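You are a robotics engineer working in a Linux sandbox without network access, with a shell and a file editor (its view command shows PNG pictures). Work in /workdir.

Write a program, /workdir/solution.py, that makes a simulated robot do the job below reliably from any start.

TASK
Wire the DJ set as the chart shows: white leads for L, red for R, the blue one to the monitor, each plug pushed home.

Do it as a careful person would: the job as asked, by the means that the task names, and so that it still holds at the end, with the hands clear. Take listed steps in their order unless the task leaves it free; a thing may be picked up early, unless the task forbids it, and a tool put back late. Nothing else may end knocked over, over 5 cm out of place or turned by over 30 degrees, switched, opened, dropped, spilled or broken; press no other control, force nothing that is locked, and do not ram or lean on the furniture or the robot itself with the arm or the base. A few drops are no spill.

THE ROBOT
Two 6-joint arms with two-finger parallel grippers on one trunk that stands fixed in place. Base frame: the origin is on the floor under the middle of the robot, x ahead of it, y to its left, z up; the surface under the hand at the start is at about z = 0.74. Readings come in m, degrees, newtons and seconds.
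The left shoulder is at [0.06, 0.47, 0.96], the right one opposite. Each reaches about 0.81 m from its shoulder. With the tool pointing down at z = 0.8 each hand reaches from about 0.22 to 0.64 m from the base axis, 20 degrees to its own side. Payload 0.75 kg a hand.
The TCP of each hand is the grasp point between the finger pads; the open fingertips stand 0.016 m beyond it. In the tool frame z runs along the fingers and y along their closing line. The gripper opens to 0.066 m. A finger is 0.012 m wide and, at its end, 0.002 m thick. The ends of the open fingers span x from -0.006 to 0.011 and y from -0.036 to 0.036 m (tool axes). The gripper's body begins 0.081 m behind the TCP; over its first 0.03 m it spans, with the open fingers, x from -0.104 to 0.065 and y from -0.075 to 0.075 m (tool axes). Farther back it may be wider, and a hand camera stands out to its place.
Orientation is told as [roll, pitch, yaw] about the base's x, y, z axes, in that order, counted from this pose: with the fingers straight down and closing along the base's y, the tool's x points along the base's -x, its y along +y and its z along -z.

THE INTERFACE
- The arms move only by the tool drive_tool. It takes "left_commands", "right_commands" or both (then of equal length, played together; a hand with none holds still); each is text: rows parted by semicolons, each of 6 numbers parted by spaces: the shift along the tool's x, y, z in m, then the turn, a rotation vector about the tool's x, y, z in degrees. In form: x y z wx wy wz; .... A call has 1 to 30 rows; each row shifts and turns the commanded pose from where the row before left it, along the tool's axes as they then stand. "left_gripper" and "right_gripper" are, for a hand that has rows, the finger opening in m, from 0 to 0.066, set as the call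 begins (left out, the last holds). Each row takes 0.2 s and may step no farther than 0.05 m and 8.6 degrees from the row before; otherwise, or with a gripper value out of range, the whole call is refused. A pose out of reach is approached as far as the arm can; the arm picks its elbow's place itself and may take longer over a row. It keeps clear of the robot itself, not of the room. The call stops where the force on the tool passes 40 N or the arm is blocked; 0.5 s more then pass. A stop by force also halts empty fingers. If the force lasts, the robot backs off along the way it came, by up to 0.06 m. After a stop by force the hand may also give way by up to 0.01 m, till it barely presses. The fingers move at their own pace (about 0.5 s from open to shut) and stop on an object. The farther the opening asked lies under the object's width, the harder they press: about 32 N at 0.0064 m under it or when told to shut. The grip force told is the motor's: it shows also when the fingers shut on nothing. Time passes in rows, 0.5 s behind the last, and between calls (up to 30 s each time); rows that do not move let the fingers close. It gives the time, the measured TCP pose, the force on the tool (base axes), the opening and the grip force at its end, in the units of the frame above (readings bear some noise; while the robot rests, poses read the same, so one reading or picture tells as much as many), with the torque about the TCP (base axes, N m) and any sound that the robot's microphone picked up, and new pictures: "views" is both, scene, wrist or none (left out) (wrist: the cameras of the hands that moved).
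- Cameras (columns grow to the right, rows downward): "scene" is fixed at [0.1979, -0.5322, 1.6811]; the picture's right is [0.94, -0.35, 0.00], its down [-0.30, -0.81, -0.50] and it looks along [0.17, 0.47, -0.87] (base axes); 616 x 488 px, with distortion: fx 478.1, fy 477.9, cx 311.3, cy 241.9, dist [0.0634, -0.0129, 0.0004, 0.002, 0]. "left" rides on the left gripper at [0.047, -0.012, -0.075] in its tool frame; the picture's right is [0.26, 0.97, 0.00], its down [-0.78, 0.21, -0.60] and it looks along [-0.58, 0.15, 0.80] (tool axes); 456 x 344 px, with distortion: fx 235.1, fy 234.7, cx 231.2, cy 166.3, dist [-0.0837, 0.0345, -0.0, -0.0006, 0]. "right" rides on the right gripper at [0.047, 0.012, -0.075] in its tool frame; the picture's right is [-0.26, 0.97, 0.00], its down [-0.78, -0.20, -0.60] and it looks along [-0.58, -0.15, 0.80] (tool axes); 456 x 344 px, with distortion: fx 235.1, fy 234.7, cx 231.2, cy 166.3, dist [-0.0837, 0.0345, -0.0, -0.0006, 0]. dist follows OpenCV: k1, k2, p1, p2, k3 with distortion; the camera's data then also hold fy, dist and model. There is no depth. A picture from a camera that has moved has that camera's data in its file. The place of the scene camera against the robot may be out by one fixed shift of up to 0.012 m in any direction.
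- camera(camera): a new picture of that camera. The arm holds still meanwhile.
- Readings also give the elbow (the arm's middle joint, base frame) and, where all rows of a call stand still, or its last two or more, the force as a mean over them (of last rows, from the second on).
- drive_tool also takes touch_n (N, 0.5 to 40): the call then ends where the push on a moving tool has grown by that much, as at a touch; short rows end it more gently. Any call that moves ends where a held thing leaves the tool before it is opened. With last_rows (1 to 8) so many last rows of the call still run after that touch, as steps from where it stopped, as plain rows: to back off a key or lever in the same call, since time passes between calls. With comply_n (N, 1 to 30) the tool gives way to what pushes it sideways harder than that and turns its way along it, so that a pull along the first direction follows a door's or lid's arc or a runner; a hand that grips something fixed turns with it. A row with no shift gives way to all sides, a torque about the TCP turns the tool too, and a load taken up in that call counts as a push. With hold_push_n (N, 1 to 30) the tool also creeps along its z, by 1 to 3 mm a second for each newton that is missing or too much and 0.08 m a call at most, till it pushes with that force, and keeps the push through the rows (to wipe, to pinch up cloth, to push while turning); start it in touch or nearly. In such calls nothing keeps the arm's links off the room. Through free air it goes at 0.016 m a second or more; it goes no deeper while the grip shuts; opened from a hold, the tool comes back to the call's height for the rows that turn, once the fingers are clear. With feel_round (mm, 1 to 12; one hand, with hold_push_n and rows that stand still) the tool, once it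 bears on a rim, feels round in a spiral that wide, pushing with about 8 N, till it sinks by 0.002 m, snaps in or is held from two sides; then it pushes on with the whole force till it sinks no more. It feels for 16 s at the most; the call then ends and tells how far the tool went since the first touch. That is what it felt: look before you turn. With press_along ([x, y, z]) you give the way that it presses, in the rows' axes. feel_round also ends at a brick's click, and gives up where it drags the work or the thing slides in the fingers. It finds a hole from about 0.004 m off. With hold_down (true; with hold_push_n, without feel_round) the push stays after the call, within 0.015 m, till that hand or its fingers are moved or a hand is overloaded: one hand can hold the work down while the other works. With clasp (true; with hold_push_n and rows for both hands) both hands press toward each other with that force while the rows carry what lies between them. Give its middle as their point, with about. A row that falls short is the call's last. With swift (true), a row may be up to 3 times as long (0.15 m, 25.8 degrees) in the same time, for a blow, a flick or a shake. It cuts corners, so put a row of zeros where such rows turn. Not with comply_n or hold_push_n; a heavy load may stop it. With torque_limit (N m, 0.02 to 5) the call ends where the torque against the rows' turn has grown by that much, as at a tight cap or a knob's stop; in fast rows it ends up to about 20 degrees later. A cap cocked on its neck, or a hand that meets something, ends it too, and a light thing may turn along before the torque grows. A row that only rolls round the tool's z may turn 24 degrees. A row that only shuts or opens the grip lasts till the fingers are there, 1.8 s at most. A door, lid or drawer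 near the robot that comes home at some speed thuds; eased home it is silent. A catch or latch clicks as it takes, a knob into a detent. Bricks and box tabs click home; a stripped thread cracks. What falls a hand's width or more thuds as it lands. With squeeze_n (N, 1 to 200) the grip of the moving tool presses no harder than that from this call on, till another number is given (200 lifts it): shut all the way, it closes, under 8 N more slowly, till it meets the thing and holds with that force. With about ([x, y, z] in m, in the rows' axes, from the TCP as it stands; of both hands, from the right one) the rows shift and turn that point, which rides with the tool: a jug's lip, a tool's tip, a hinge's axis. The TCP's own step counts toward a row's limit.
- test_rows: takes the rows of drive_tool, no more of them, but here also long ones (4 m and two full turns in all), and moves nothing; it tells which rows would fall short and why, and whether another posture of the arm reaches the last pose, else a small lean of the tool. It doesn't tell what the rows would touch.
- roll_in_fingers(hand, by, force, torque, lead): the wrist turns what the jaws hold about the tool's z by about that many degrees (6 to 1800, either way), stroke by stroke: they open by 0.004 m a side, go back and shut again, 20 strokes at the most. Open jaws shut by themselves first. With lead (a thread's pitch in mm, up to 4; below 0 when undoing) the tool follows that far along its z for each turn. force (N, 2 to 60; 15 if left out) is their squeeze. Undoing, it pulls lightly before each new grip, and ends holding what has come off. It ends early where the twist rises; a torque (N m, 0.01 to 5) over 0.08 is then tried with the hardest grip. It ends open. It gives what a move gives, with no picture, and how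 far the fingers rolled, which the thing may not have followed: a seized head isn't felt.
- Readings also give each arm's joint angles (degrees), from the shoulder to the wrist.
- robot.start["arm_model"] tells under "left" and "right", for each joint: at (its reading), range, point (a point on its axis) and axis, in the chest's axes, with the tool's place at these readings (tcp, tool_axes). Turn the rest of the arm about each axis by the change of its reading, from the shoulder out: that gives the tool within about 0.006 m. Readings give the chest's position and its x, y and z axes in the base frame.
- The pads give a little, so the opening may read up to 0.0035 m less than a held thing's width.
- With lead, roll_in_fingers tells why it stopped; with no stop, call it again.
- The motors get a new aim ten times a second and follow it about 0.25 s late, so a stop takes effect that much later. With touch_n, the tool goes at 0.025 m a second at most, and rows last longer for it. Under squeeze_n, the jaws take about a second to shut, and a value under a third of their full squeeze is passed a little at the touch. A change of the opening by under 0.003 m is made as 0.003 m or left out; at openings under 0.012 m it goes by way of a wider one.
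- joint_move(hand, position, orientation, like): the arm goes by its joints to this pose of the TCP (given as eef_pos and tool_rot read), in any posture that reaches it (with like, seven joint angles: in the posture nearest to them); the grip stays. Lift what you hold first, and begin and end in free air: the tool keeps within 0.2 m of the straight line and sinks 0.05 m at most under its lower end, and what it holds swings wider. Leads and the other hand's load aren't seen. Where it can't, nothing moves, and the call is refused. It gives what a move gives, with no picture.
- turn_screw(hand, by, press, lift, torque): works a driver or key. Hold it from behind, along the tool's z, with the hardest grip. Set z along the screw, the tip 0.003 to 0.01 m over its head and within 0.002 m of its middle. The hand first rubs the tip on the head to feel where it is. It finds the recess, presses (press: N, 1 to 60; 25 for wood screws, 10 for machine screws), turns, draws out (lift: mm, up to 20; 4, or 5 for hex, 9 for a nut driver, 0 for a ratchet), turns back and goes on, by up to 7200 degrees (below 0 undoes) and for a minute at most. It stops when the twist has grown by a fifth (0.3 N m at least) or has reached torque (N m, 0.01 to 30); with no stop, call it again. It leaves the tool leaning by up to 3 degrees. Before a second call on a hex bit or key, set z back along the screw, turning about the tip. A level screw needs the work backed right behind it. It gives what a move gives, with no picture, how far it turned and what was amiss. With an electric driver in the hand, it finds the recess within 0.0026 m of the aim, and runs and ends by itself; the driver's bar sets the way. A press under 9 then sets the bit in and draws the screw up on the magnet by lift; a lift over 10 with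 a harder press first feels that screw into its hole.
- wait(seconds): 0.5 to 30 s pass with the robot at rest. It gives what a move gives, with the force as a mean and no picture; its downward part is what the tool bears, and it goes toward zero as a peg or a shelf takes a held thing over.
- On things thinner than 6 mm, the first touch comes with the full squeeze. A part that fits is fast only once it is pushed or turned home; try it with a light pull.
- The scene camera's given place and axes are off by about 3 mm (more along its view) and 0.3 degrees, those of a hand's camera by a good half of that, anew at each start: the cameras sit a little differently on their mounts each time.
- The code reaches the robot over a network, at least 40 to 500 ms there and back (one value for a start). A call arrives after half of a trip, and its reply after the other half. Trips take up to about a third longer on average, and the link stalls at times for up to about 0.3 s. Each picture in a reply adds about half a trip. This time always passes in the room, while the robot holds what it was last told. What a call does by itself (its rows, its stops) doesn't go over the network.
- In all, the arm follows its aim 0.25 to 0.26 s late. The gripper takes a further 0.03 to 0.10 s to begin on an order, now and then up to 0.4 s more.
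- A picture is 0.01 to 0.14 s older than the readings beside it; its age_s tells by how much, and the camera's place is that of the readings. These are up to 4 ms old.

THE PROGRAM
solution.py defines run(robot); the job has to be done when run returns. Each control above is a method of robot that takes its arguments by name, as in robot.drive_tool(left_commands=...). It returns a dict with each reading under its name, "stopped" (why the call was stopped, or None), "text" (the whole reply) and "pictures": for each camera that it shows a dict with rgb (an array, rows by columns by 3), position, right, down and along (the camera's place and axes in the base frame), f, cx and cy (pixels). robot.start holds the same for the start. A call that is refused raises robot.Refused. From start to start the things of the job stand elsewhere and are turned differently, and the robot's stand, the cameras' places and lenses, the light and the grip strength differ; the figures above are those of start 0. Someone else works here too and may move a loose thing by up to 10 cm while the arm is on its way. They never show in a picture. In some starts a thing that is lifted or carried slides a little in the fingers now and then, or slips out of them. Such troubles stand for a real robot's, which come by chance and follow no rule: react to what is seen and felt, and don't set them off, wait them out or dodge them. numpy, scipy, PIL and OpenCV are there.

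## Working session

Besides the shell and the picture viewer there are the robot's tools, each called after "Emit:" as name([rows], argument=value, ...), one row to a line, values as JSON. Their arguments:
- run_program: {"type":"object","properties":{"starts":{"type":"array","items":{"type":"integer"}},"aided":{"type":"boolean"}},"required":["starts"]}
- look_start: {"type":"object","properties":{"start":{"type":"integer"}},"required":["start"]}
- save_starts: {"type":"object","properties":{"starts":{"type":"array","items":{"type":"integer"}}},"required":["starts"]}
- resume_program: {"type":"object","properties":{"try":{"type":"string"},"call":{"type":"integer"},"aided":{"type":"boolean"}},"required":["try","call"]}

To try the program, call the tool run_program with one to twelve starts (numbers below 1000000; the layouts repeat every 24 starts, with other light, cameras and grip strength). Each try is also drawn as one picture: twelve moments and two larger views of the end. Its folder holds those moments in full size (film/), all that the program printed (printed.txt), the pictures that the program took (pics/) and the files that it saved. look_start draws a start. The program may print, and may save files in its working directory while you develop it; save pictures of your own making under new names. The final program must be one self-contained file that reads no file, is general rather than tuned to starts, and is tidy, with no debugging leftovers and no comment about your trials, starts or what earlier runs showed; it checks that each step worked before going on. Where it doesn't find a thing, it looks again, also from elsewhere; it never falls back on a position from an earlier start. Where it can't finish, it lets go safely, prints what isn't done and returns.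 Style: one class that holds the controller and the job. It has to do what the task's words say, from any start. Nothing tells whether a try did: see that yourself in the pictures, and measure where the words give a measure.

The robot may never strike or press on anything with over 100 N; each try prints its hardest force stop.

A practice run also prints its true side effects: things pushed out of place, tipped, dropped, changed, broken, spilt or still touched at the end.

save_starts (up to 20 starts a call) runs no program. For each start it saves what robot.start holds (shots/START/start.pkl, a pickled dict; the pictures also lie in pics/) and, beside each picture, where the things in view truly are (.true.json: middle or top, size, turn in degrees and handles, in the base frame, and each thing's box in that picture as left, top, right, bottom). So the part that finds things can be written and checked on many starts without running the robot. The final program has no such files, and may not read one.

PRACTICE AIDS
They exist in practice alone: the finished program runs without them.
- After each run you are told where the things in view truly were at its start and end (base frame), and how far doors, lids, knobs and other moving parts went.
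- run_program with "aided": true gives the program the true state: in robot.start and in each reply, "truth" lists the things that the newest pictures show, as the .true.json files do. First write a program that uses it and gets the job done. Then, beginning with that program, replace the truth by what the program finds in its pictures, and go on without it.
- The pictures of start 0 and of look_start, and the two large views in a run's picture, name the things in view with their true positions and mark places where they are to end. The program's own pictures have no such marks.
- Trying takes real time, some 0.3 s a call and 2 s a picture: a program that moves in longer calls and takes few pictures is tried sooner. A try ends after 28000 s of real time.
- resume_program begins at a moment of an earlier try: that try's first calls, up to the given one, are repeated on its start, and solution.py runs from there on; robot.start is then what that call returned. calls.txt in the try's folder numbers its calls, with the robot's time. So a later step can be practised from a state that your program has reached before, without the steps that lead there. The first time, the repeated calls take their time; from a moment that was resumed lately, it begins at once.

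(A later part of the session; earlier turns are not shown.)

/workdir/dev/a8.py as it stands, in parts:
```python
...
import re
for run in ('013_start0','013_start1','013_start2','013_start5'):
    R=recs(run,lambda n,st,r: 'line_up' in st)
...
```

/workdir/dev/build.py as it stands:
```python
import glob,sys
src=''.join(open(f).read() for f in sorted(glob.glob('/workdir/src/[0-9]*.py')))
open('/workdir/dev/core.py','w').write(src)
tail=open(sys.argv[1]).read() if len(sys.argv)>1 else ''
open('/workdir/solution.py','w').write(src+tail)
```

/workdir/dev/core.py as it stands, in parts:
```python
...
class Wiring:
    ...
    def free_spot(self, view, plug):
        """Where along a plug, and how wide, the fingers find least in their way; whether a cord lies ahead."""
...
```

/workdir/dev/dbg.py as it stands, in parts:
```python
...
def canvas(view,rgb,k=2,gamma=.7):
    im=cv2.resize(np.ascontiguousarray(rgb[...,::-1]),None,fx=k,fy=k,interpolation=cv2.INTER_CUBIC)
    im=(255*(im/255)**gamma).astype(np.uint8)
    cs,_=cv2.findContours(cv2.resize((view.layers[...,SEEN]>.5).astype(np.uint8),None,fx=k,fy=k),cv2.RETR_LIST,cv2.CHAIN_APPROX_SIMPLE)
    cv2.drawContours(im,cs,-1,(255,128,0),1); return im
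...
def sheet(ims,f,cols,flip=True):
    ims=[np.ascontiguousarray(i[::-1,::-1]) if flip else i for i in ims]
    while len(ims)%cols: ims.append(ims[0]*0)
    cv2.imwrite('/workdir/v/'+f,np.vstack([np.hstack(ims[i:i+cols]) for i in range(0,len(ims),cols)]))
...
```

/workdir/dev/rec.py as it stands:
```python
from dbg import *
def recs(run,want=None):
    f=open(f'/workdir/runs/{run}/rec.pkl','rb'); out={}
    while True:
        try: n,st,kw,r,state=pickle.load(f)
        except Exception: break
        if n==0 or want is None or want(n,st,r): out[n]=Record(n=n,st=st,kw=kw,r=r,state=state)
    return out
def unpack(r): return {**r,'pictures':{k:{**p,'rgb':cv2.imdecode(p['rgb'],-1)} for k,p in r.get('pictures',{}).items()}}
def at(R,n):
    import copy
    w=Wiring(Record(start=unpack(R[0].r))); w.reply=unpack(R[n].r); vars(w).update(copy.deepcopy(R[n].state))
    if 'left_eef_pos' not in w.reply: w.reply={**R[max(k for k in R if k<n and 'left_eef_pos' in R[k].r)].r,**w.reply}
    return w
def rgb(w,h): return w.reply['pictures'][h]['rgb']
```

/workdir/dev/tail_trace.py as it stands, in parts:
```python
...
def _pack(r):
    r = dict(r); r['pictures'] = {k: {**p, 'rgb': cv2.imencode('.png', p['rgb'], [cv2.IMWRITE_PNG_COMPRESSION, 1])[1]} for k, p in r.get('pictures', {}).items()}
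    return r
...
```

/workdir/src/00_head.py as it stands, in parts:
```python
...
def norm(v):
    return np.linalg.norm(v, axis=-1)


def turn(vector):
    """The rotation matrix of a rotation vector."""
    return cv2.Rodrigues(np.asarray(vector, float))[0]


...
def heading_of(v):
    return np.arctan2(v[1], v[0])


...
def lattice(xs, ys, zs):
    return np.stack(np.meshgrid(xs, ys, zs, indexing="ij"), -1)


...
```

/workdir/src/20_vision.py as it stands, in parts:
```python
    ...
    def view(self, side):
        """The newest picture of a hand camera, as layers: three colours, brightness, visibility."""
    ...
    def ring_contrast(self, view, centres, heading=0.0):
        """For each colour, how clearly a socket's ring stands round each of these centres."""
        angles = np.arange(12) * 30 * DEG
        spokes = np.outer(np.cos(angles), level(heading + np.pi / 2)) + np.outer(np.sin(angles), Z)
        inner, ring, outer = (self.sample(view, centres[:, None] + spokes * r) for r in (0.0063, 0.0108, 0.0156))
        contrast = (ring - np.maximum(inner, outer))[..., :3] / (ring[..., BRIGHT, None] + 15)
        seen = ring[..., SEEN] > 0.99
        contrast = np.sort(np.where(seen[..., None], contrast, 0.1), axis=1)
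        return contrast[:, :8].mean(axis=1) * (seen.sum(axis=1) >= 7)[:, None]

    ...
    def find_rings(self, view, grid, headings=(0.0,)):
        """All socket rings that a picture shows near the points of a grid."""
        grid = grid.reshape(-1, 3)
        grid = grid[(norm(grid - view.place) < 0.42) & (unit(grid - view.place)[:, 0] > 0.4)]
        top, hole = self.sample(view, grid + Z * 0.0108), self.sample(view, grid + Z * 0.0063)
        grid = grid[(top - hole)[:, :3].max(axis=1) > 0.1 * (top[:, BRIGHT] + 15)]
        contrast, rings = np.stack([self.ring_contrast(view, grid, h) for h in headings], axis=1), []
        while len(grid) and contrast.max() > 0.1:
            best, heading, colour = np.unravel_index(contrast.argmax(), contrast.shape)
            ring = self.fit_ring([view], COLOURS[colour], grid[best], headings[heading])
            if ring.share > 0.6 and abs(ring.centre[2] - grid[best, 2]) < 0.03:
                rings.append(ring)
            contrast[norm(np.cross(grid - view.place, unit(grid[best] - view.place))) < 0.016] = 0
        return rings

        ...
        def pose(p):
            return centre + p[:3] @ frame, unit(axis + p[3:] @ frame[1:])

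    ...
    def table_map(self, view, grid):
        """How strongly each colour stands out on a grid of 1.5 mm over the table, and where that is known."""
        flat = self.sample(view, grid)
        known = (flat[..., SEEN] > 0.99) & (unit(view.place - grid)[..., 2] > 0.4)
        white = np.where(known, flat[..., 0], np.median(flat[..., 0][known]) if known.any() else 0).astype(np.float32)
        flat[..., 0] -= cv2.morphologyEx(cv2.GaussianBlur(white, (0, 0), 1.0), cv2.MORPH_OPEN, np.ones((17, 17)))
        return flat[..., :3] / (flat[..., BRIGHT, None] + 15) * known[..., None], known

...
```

```bash
cd /workdir/dev; sed -i 's/^RING_INNER, RING_OUTER = .*/RING_INNER, RING_OUTER = 0.0085, 0.01255/' ../src/00_head.py; sed -i 's/for r in (0.0063, 0.0108, 0.0156)/for r in (0.0062, 0.0105, 0.0152)/; s/grid + Z \* 0.0108), self.sample(view, grid + Z \* 0.0063/grid + Z * 0.0105), self.sample(view, grid + Z * 0.0062/' ../src/20_vision.py; python3 build.py tail_trace.py; cat > a9.py <<'E'
from rec import *
ims=[]
for run in ('013_start0','013_start2','013_start5'):
    R=recs(run,lambda n,st,r: st.startswith('pick'))
    for n in sorted(R)[1:]:
        if not(R[n].st=='pick>travel>move' and R[n].r.get('pictures') and n+1 in R): continue
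        h=list(R[n].r['pictures'])[0]; w=at(R,n); v=w.view(h); vars(w).update(R[n+1].state)
        p=min((p for p in w.plugs if p.centre is not None),key=lambda p:norm(p.centre-w.pose(h)[0]-p.axis*.02+Z*.08))
        steps = np.arange(-34, 35) * 0.0015; local = lattice(steps, steps, [0.0])[:, :, 0]
        t,_=w.table_map(v, p.centre - Z * 0.002 + local @ turn(Z * heading_of(p.axis)).T)
        cl=np.clip((t.max(axis=2) - 0.08) / 0.12, 0, 1)
        im=canvas(v,rgb(w,h),1)[::-1,::-1][60:,90:370].copy(); m=cv2.resize((cl[::-1,::-1]*255).astype(np.uint8),None,fx=1.5,fy=1.5); im[:m.shape[0],:m.shape[1]]=m[...,None]
        o=w.free_spot(v,p); cv2.putText(im,f'{run[-1]} {n} {o[0]*1000:.0f} {o[1]*1000:.0f} {o[2]}',(110,15),0,.5,(0,255,255)); ims.append(im)
sheet(ims,'a2.png',6,False)
E
OMP_NUM_THREADS=1 python3 a9.py | cut -c1-400
```

```text
(no output)
```

View /workdir/v/a2.png

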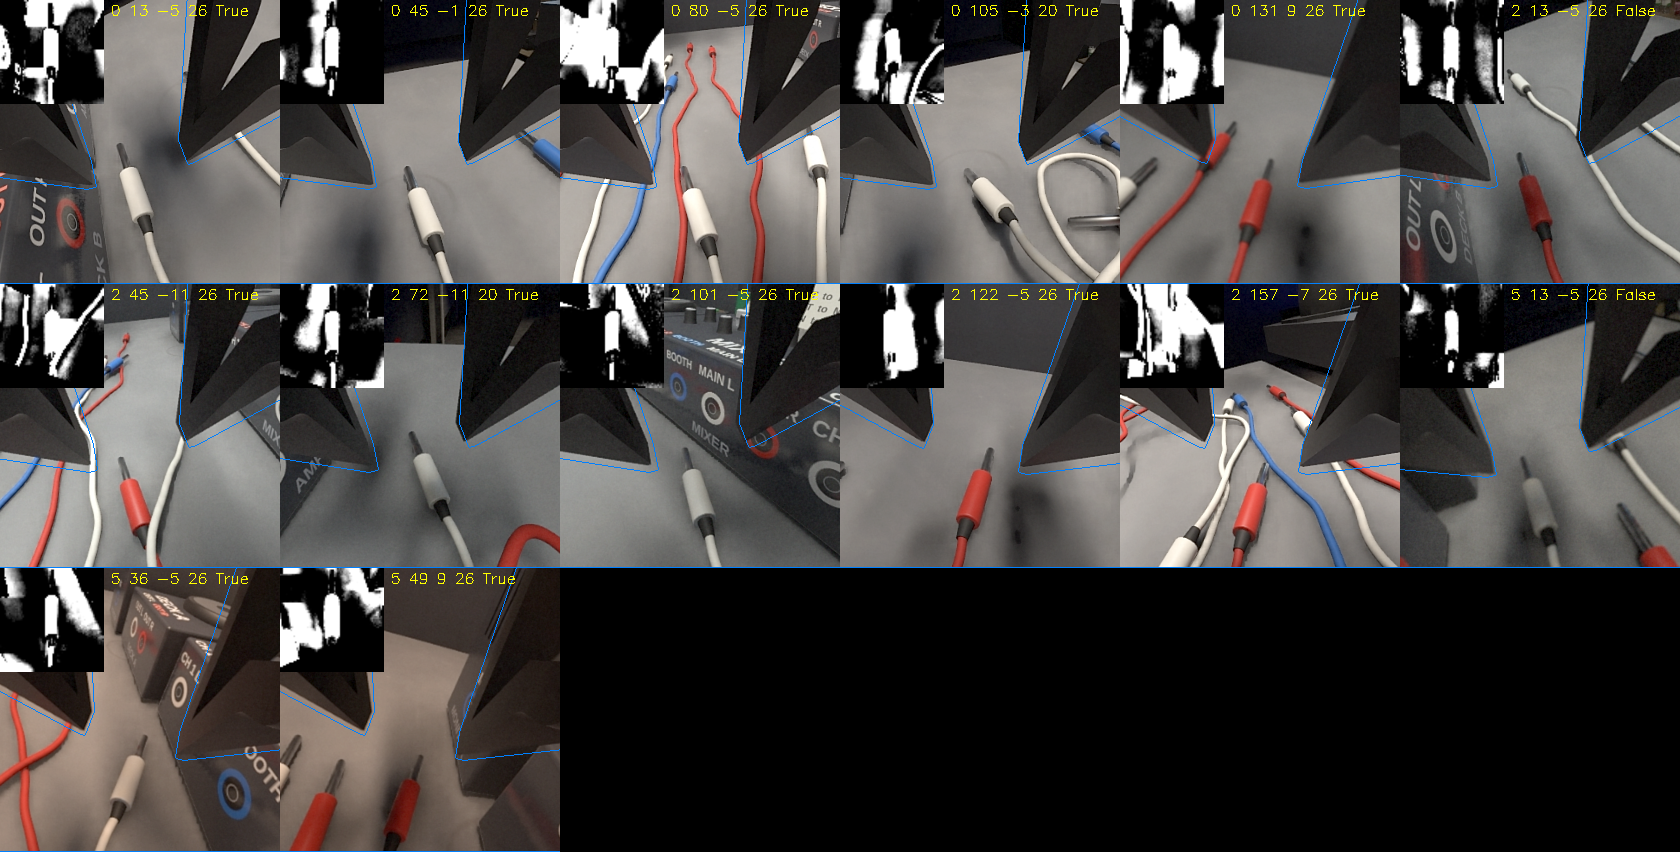

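```bash
cd /workdir/src; wc -l *.py; cat 00_head.py 10_motion.py
```

```text
  156 00_head.py
  198 10_motion.py
   86 15_space.py
  284 20_vision.py
  111 30_calib.py
   71 40_track.py
  147 50_pick.py
  131 60_insert.py
  132 70_job.py
 1316 total
"""Wire a DJ set: seven leads, fourteen plugs, two arms.

The hand cameras find the sockets and the plugs and calibrate the arms on them.  Each lead is
taken by one plug and drawn along, which shows its other plug and brings that within reach.
Each plug is measured in the fingers, lined up with its socket and pushed until it snaps home.
Lengths are in m, forces in N, angles in radians unless a name says degrees.
"""
import itertools
from types import SimpleNamespace as Record

import cv2
import numpy as np
from scipy.linalg import block_diag
from scipy.optimize import linear_sum_assignment
from scipy.spatial import ConvexHull
from scipy.spatial.transform import Rotation

SIDES = ("left", "right")
OUTWARD = {"left": 1, "right": -1}
OTHER = {"left": "right", "right": "left"}
COLOURS = ("white", "red", "blue")
BRIGHT, SEEN = 3, 4  # Picture layers after those of the three colours.
X, Y, Z = np.eye(3)
DEG = np.pi / 180
FINGERS_DOWN = np.diag([-1.0, 1.0, -1.0])

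TABLE, TABLE_HALF = 0.74, 0.65
PLATFORM_EDGE, PLATFORM_TOP = 0.185, 0.837  # The plate that carries the arms.
SOCKET_HEIGHT = 0.785
RING_INNER, RING_OUTER = 0.0085, 0.01255
# Places along the row count from the mixer's middle to the left; loose devices may stand askew.
DEVICES = {name: Record(along=along, half=half, top=top, loose=loose) for name, along, half, top, loose in (
    ("monitor", 0.388, 0.055, 0.915, True),
    ("deck A", 0.245, 0.075, 0.826, False),
    ("mixer", 0.0, 0.16, 0.826, False),
    ("deck B", -0.245, 0.075, 0.826, False),
    ("amp", -0.3955, 0.065, 0.826, True))}
SOCKETS = {name: Record(colour=colour, device=device, along=along) for name, colour, device, along in (
    ("MONITOR IN", "blue", "monitor", 0.388),
    ("DECK A OUT L", "white", "deck A", 0.2675),
    ("DECK A OUT R", "red", "deck A", 0.2225),
    ("CH 1 L", "white", "mixer", 0.135),
    ("CH 1 R", "red", "mixer", 0.09),
    ("BOOTH", "blue", "mixer", 0.045),
    ("MAIN L", "white", "mixer", 0.0),
    ("MAIN R", "red", "mixer", -0.045),
    ("CH 2 L", "white", "mixer", -0.09),
    ("CH 2 R", "red", "mixer", -0.135),
    ("DECK B OUT L", "white", "deck B", -0.2225),
    ("DECK B OUT R", "red", "deck B", -0.2675),
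    ("AMP IN L", "white", "amp", -0.373),
    ("AMP IN R", "red", "amp", -0.418))}
# The chart: each lead's outer socket and its socket on the mixer.
CHART = (("DECK A OUT L", "CH 1 L"), ("DECK A OUT R", "CH 1 R"),
         ("DECK B OUT L", "CH 2 L"), ("DECK B OUT R", "CH 2 R"),
         ("AMP IN L", "MAIN L"), ("AMP IN R", "MAIN R"), ("MONITOR IN", "BOOTH"))
MATE = {**dict(CHART), **{inner: outer for outer, inner in CHART}}

# A plug along its axis, from the middle of its coloured body toward the tip.
CONE_END, BODY_HALF, PIN_TIP = -0.0285, 0.0178, 0.0473
BODY_RADIUS, PIN_RADIUS = 0.0067, 0.0031
HOME = BODY_HALF - PIN_TIP  # The gap between tip and face when the plug is home.
LEAD_LENGTH = 0.565  # Between the bodies of a taut lead.
GRIP_AT = -0.005

# Corners of the finger at positive y, from its pad's plane, and the pad's middle, in tool axes.
FINGER = np.array([[10, 0, 17], [10, 3, 17], [-1, 0, 16], [-1, 3, 16], [21, 7, -36], [20, 23, -34],
                   [27, 12, -55], [27, 24, -55], [-32, 5, -55], [-32, 24, -55],
                   [8, 5, -62], [18, 10, -70], [18, 24, -70], [-36, 5, -78], [-36, 24, -78]]) / 1000
PAD = np.array([0.0045, 0.0, 0.011])
# Corners at positive y of the hand's rail, bracket, camera and wrist, in mm.
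HAND_PARTS = (
    [(x, y, z) for x, y in ((-24, 76), (24, 76), (-38, 40), (34, 40)) for z in (-81, -112)],
    [(-104, 24, -95), (-62, 24, -112), (-72, 24, -140), (-114, 24, -123)],
    [(x, 25, z) for x in (36, 65) for z in (-66, -97)],
    [(x, 35, z) for x in (-35, 35) for z in (-112, -230)])

# Joints from the shoulder out: stiffness (N m / rad), play from friction, sag, limits.
STIFFNESS = np.array([2.1, 4.5, 5.7, 2.0, 3.4, 2.0]) / DEG
PLAY = np.array([0.17, 0.95, 0.5, 0.25, 0.25, 0.22]) * DEG
SAG = np.array([0.0, -0.8, -0.2, 0.0, 0.0, 0.0]) * DEG
LOWEST = np.array([-110, -90, 34, -130, 10, -172]) * DEG
HIGHEST = np.array([110, 69, 170, 130, 125, 172]) * DEG

# Poses of the left hand for looking (x, y, z, heading and tilt in degrees); the right one mirrors them.
CALIBRATION_TOUR = ((0.33, 0.12, 0.92, 0, 20), (0.36, 0.17, 0.9, 40, 20), (0.35, 0.25, 0.92, -70, 15),
                    (0.33, 0.28, 0.92, 0, 15), (0.33, 0.44, 0.95, 0, 5), (0.33, 0.33, 0.92, 80, 15))
SURVEYS = (((0.23, 0.42, 1.0, 0, -18), (0.23, 0.26, 1.0, 0, -18), (0.23, 0.1, 1.0, 0, -18)),
           ((0.33, 0.5, 0.98, 0, -22), (0.33, 0.34, 0.98, 0, -22), (0.33, 0.18, 0.98, 0, -22),
            (0.3, 0.04, 0.98, -20, -15)),
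           ((0.33, 0.45, 0.96, -80, -10), (0.35, 0.3, 0.94, -80, -5), (0.33, 0.15, 0.94, -80, 0),
            (0.3, 0.12, 0.94, 70, -5)))


def unit(v):
    return v / np.linalg.norm(v, axis=-1, keepdims=True)


def norm(v):
    return np.linalg.norm(v, axis=-1)


def turn(vector):
    """The rotation matrix of a rotation vector."""
    return cv2.Rodrigues(np.asarray(vector, float))[0]


def turn_of(matrix):
    """The rotation vector of a rotation matrix."""
    return Rotation.from_matrix(matrix).as_rotvec()


def level(heading):
    """The level unit vector with this heading."""
    return np.array([np.cos(heading), np.sin(heading), 0.0])


def heading_of(v):
    return np.arctan2(v[1], v[0])


def attitude(heading, tilt, roll=0.0):
    """Tool axes over a level plug: fingers tilted toward its tip, then rolled round it."""
    return turn(Z * heading) @ turn(X * roll) @ turn(-Y * tilt) @ FINGERS_DOWN


def lattice(xs, ys, zs):
    return np.stack(np.meshgrid(xs, ys, zs, indexing="ij"), -1)


def wireframe(corners):
    """Points along the edges of the convex hull of these corners."""
    edges = {pair for face in ConvexHull(corners).simplices for pair in itertools.combinations(sorted(face), 2)}
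    return np.vstack([np.linspace(corners[a], corners[b], int(norm(corners[a] - corners[b]) / 0.008) + 2)
                      for a, b in sorted(edges)])


class Wiring:
    """The controller of both arms and the job."""

    def __init__(self, robot):
        self.robot = robot
        self.reply = robot.start
        self.arms = {side: self.build_arm(side) for side in SIDES}
        for side in SIDES:
            self.arms[side].command = self.joints(side)
        self.finger_shape = wireframe(FINGER)
        self.hand_shape = np.vstack([wireframe(np.vstack([part, np.multiply(part, [1, -1, 1])]) / 1000)
                                     for part in HAND_PARTS])
        self.devices = {}
        self.state = dict.fromkeys(SOCKETS, "empty")  # Then "in", at last "home".
        self.plugs = [Record(colour=socket.colour, centre=None, axis=None, seen=False, socket=None, failures=0)
                      for socket in SOCKETS.values()]
        self.overview = []
        self.snapped = False

    # ---- Kinematics ----

    def build_arm(self, side):
        model = self.robot.start["arm_model"][side]
        used = [0, 1, 3, 4, 5, 6]
        chest = np.array(self.robot.start["chest position"])
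        q = np.radians(model["at"])[used]
        points, axes = np.array(model["point"])[used] + chest, np.array(model["axis"])[used]
        shoulder, elbow, wrist = points[1], points[2], points[4]
        tool = Rotation.from_matrix(np.array(model["tool_axes"]).T).as_matrix()
        signs = np.sign([axes[0, 2], 1, 1, axes[3] @ (wrist - elbow), 1, axes[5] @ tool[:, 2]])
        frames = self.frames(q * signs)
        picture = self.robot.start["pictures"][side]
        place, rotation = self.read_pose(side)
        camera = rotation.T @ np.column_stack([picture[k] for k in ("right", "down", "along")])
        return Record(
            signs=signs, shoulder=shoulder, upper=frames[1].T @ (elbow - shoulder),
            fore=norm(wrist - elbow), hand=tool.T @ (model["tcp"] + chest - wrist),
            flange=frames[5].T @ tool,
            mount=(rotation.T @ (picture["position"] - place), Rotation.from_matrix(camera).as_matrix()),
            offset=np.zeros(6), mount_shift=np.zeros(3), mount_turn=np.zeros(3),
            sag=SAG.copy(), play=PLAY.copy(), command=None, opening=0.066, held=None)

    @staticmethod
    def frames(a):
        """The axes of the links for the signed joint angles a."""
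        steps = (Z * a[0], Y * a[1], Y * (a[2] - np.pi / 2), X * a[3], Y * a[4], X * a[5])
        return list(itertools.accumulate(map(turn, steps), np.matmul))

    def forward(self, side, q, jacobian=False):
        arm = self.arms[side]
        f = self.frames(q * arm.signs)
        elbow = arm.shoulder + f[1] @ arm.upper
        wrist = elbow + f[2][:, 0] * arm.fore
        rotation = f[5] @ arm.flange
        place = wrist + rotation @ arm.hand
        if not jacobian:
            return place, rotation
        axes = np.array([m[:, k] for m, k in zip(f, (2, 1, 1, 0, 1, 0))]) * arm.signs[:, None]
        pivots = np.array([arm.shoulder, arm.shoulder, elbow, wrist, wrist, wrist])
        return np.vstack([np.cross(axes, place - pivots).T, axes.T])

    def inverse(self, side, place, rotation, near=None):
        """Joint angles for a pose, in the posture nearest to near; short of it if out of reach."""
        arm = self.arms[side]
        reach = place - rotation @ arm.hand - arm.shoulder
        upper, span = norm(arm.upper), norm(reach)
        bend = np.arccos(np.clip((span**2 - upper**2 - arm.fore**2) / (2 * upper * arm.fore), -1, 1))
        lean = (np.arctan2(norm(reach[:2]), reach[2])
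                - np.arctan2(arm.fore * np.sin(bend), upper + arm.fore * np.cos(bend)))
        kink = np.arctan2(arm.upper[0], arm.upper[2])
        base = [heading_of(reach), lean - kink, bend + kink]
        m = self.frames(base + [0, 0, 0])[2].T @ rotation @ arm.flange.T
        wrist = np.array([np.arctan2(m[1, 0], -m[2, 0]), np.arccos(np.clip(m[0, 0], -1, 1)),
                          np.arctan2(m[0, 1], m[0, 2])])
        q = np.r_[base, wrist] * arm.signs
        if near is None:
            return q
        flipped = q * [1, 1, 1, 1, -1, 1] + [0, 0, 0, np.pi, 0, np.pi]
        options = [near + (o - near + np.pi) % (2 * np.pi) - np.pi for o in (q, flipped)]
        return min(options, key=lambda o: norm(o - near))

    def read_pose(self, side):
        rotation = Rotation.from_euler("xyz", self.reply[side + "_tool_rot"], degrees=True).as_matrix()
        return np.array(self.reply[side + "_eef_pos"]), rotation @ FINGERS_DOWN

    def joints(self, side):
        near = np.radians(self.reply[side + "_joint angles"])[[0, 1, 3, 4, 5, 6]]
        return self.inverse(side, *self.read_pose(side), near)

    def pose(self, side):
        """The calibrated pose of the tool."""
        return self.forward(side, self.joints(side) + self.arms[side].offset)

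    def solve(self, side, place, rotation):
        """The joint readings at which the tool truly has this pose."""
        return self.inverse(side, np.asarray(place, float), rotation) - self.arms[side].offset

    def margin(self, side, place, rotation):
        """How far the joints stay from their limits and singular postures, in degrees."""
        q = self.solve(side, place, rotation)
        return np.minimum(q - LOWEST, HIGHEST - q).min() / DEG

    # ---- Motion ----

    def route(self, side, goals, step):
        """Joint readings along straight lines of the tool through the goal poses."""
        offset = self.arms[side].offset
        q, path = self.joints(side), []
        for place, rotation in goals:
            goal, begin = self.solve(side, place, rotation), q
            start, end = self.forward(side, begin + offset)[0], self.forward(side, goal + offset)[0]
            count = int(max(norm(end - start) / step, np.abs(goal - begin).max() / (7 * DEG))) + 1
            for share in np.arange(1, count + 1) / count:
                q = begin + (goal - begin) * share
                for _ in range(3):
                    miss = start + (end - start) * share - self.forward(side, q + offset)[0]
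                    lever = self.forward(side, q + offset, True)[:3, :3]
                    q = q + np.r_[np.linalg.solve(lever.T @ lever + 1e-4 * np.eye(3), lever.T @ miss), 0, 0, 0]
                path.append(q)
        return path

    def slack(self, side, q):
        """The joints' sag and play in a posture; those of the shoulder grow with the reach."""
        arm, (place, rotation) = self.arms[side], self.forward(side, q)
        load = np.eye(6)[1] * (norm((place - rotation @ arm.hand - arm.shoulder)[:2]) - 0.35)
        return arm.sag - 4.4 * DEG * load, arm.play + 1.85 * DEG * load

    def lead_ahead(self, side, path):
        """Commands that make the soft joints follow a path, and each joint's last direction."""
        before = self.joints(side)
        sag, play = self.slack(side, before)
        lead = np.clip((self.arms[side].command - before - sag) / play, -1, 1)
        commands, run = [], np.zeros(6)
        for q in path:
            change = q - before
            run = np.where(run * change > 0, run + change, change)
            lead = np.clip(lead + change / (0.03 * DEG), -1, 1)
            sag, play = self.slack(side, q)
            commands.append(q + sag + play * lead)
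            before = q
        return commands, run

    def rows(self, side, commands):
        """The commands as (row text, command) pairs, each within the limits of a row."""
        rows, last = [], self.arms[side].command
        place, rotation = self.forward(side, last)
        waiting = list(commands)
        while waiting:
            new_place, new_rotation = self.forward(side, waiting[0])
            shift, twist = rotation.T @ (new_place - place), turn_of(rotation.T @ new_rotation) / DEG
            if norm(shift) > 0.049 or norm(twist) > 8.4:
                waiting.insert(0, (last + waiting[0]) / 2)
                continue
            last, place, rotation = waiting.pop(0), new_place, new_rotation
            rows.append((" ".join(f"{v:.6f}" for v in (*shift, *twist)), last))
        return rows

    def send(self, commands, opening=None, look=False, **options):
        """Play joint commands on one or both arms; True if nothing stopped them."""
        rows = {side: self.rows(side, c) for side, c in commands.items()}
        count = max(map(len, rows.values()))
        for side, own in rows.items():
            own += [("0 0 0 0 0 0", own[-1][1])] * (count - len(own))
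            if opening is not None:
                self.arms[side].opening = options[side + "_gripper"] = opening
        for first in range(0, count, 30):
            parts = {side: own[first:first + 30] for side, own in rows.items()}
            texts = {side + "_commands": ";".join(text for text, _ in part) for side, part in parts.items()}
            if look and first + 30 >= count:
                options["views"] = "wrist"
            self.reply = self.robot.drive_tool(**texts, **options)
            self.snapped |= "snap" in str(self.reply.get("heard"))
            rebased = "measured one" in self.reply["text"]
            for side, part in parts.items():
                self.arms[side].command = self.joints(side) if rebased else part[-1][1]
            if self.reply["stopped"]:
                return False
        return True

    def move(self, goals, step=0.04, **options):
        """Move one or both tools through poses in free air, learning the joints' sag and play."""
        plans = {side: self.lead_ahead(side, self.route(side, poses, step)) for side, poses in goals.items()}
        arrived = self.send({side: plan[0] + plan[0][-1:] for side, plan in plans.items()}, **options)
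        for side, (_, run) in plans.items():
            self.check_grip(side)
            if not arrived:
                raise RuntimeError(self.reply["stopped"])
            arm, q = self.arms[side], self.joints(side)
            (sag, play), sense = self.slack(side, q), np.sign(run) * (np.abs(run) > 0.25 * DEG)
            surprise = np.clip(arm.command - q - sag - play * sense, -0.6 * DEG, 0.6 * DEG) * np.abs(sense)
            arm.sag += 0.35 * surprise
            arm.play = np.clip(arm.play + 0.2 * surprise * sense, 0.4 * PLAY, 2.5 * PLAY)

    def feel(self, side, poses, step, **options):
        """Move a tool through poses where it may touch something; True if nothing stopped it."""
        commands, _ = self.lead_ahead(side, self.route(side, poses, step))
        arrived = self.send({side: commands + commands[-1:]}, **options)
        self.check_grip(side)
        return arrived

    def grip(self, side, opening, **options):
        self.send({side: [self.arms[side].command] * 3}, opening, **options)

    def check_grip(self, side):
        if self.arms[side].held and self.reply[side + "_opening"] < 0.004:
            raise RuntimeError("a plug slipped out of the %s hand" % side)

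    def anchor(self, side):
        """Command the present pose outright, since rows only add to what was commanded before."""
        arm = self.arms[side]
        place, rotation = self.forward(side, arm.command)
        angles = Rotation.from_matrix(rotation @ FINGERS_DOWN).as_euler("xyz", degrees=True)
        self.reply = self.robot.joint_move(hand=side, position=place.tolist(), orientation=angles.tolist(),
                                           like=self.reply[side + "_joint angles"])
        if "measured one" in self.reply["text"]:
            arm.command = self.joints(side)
```

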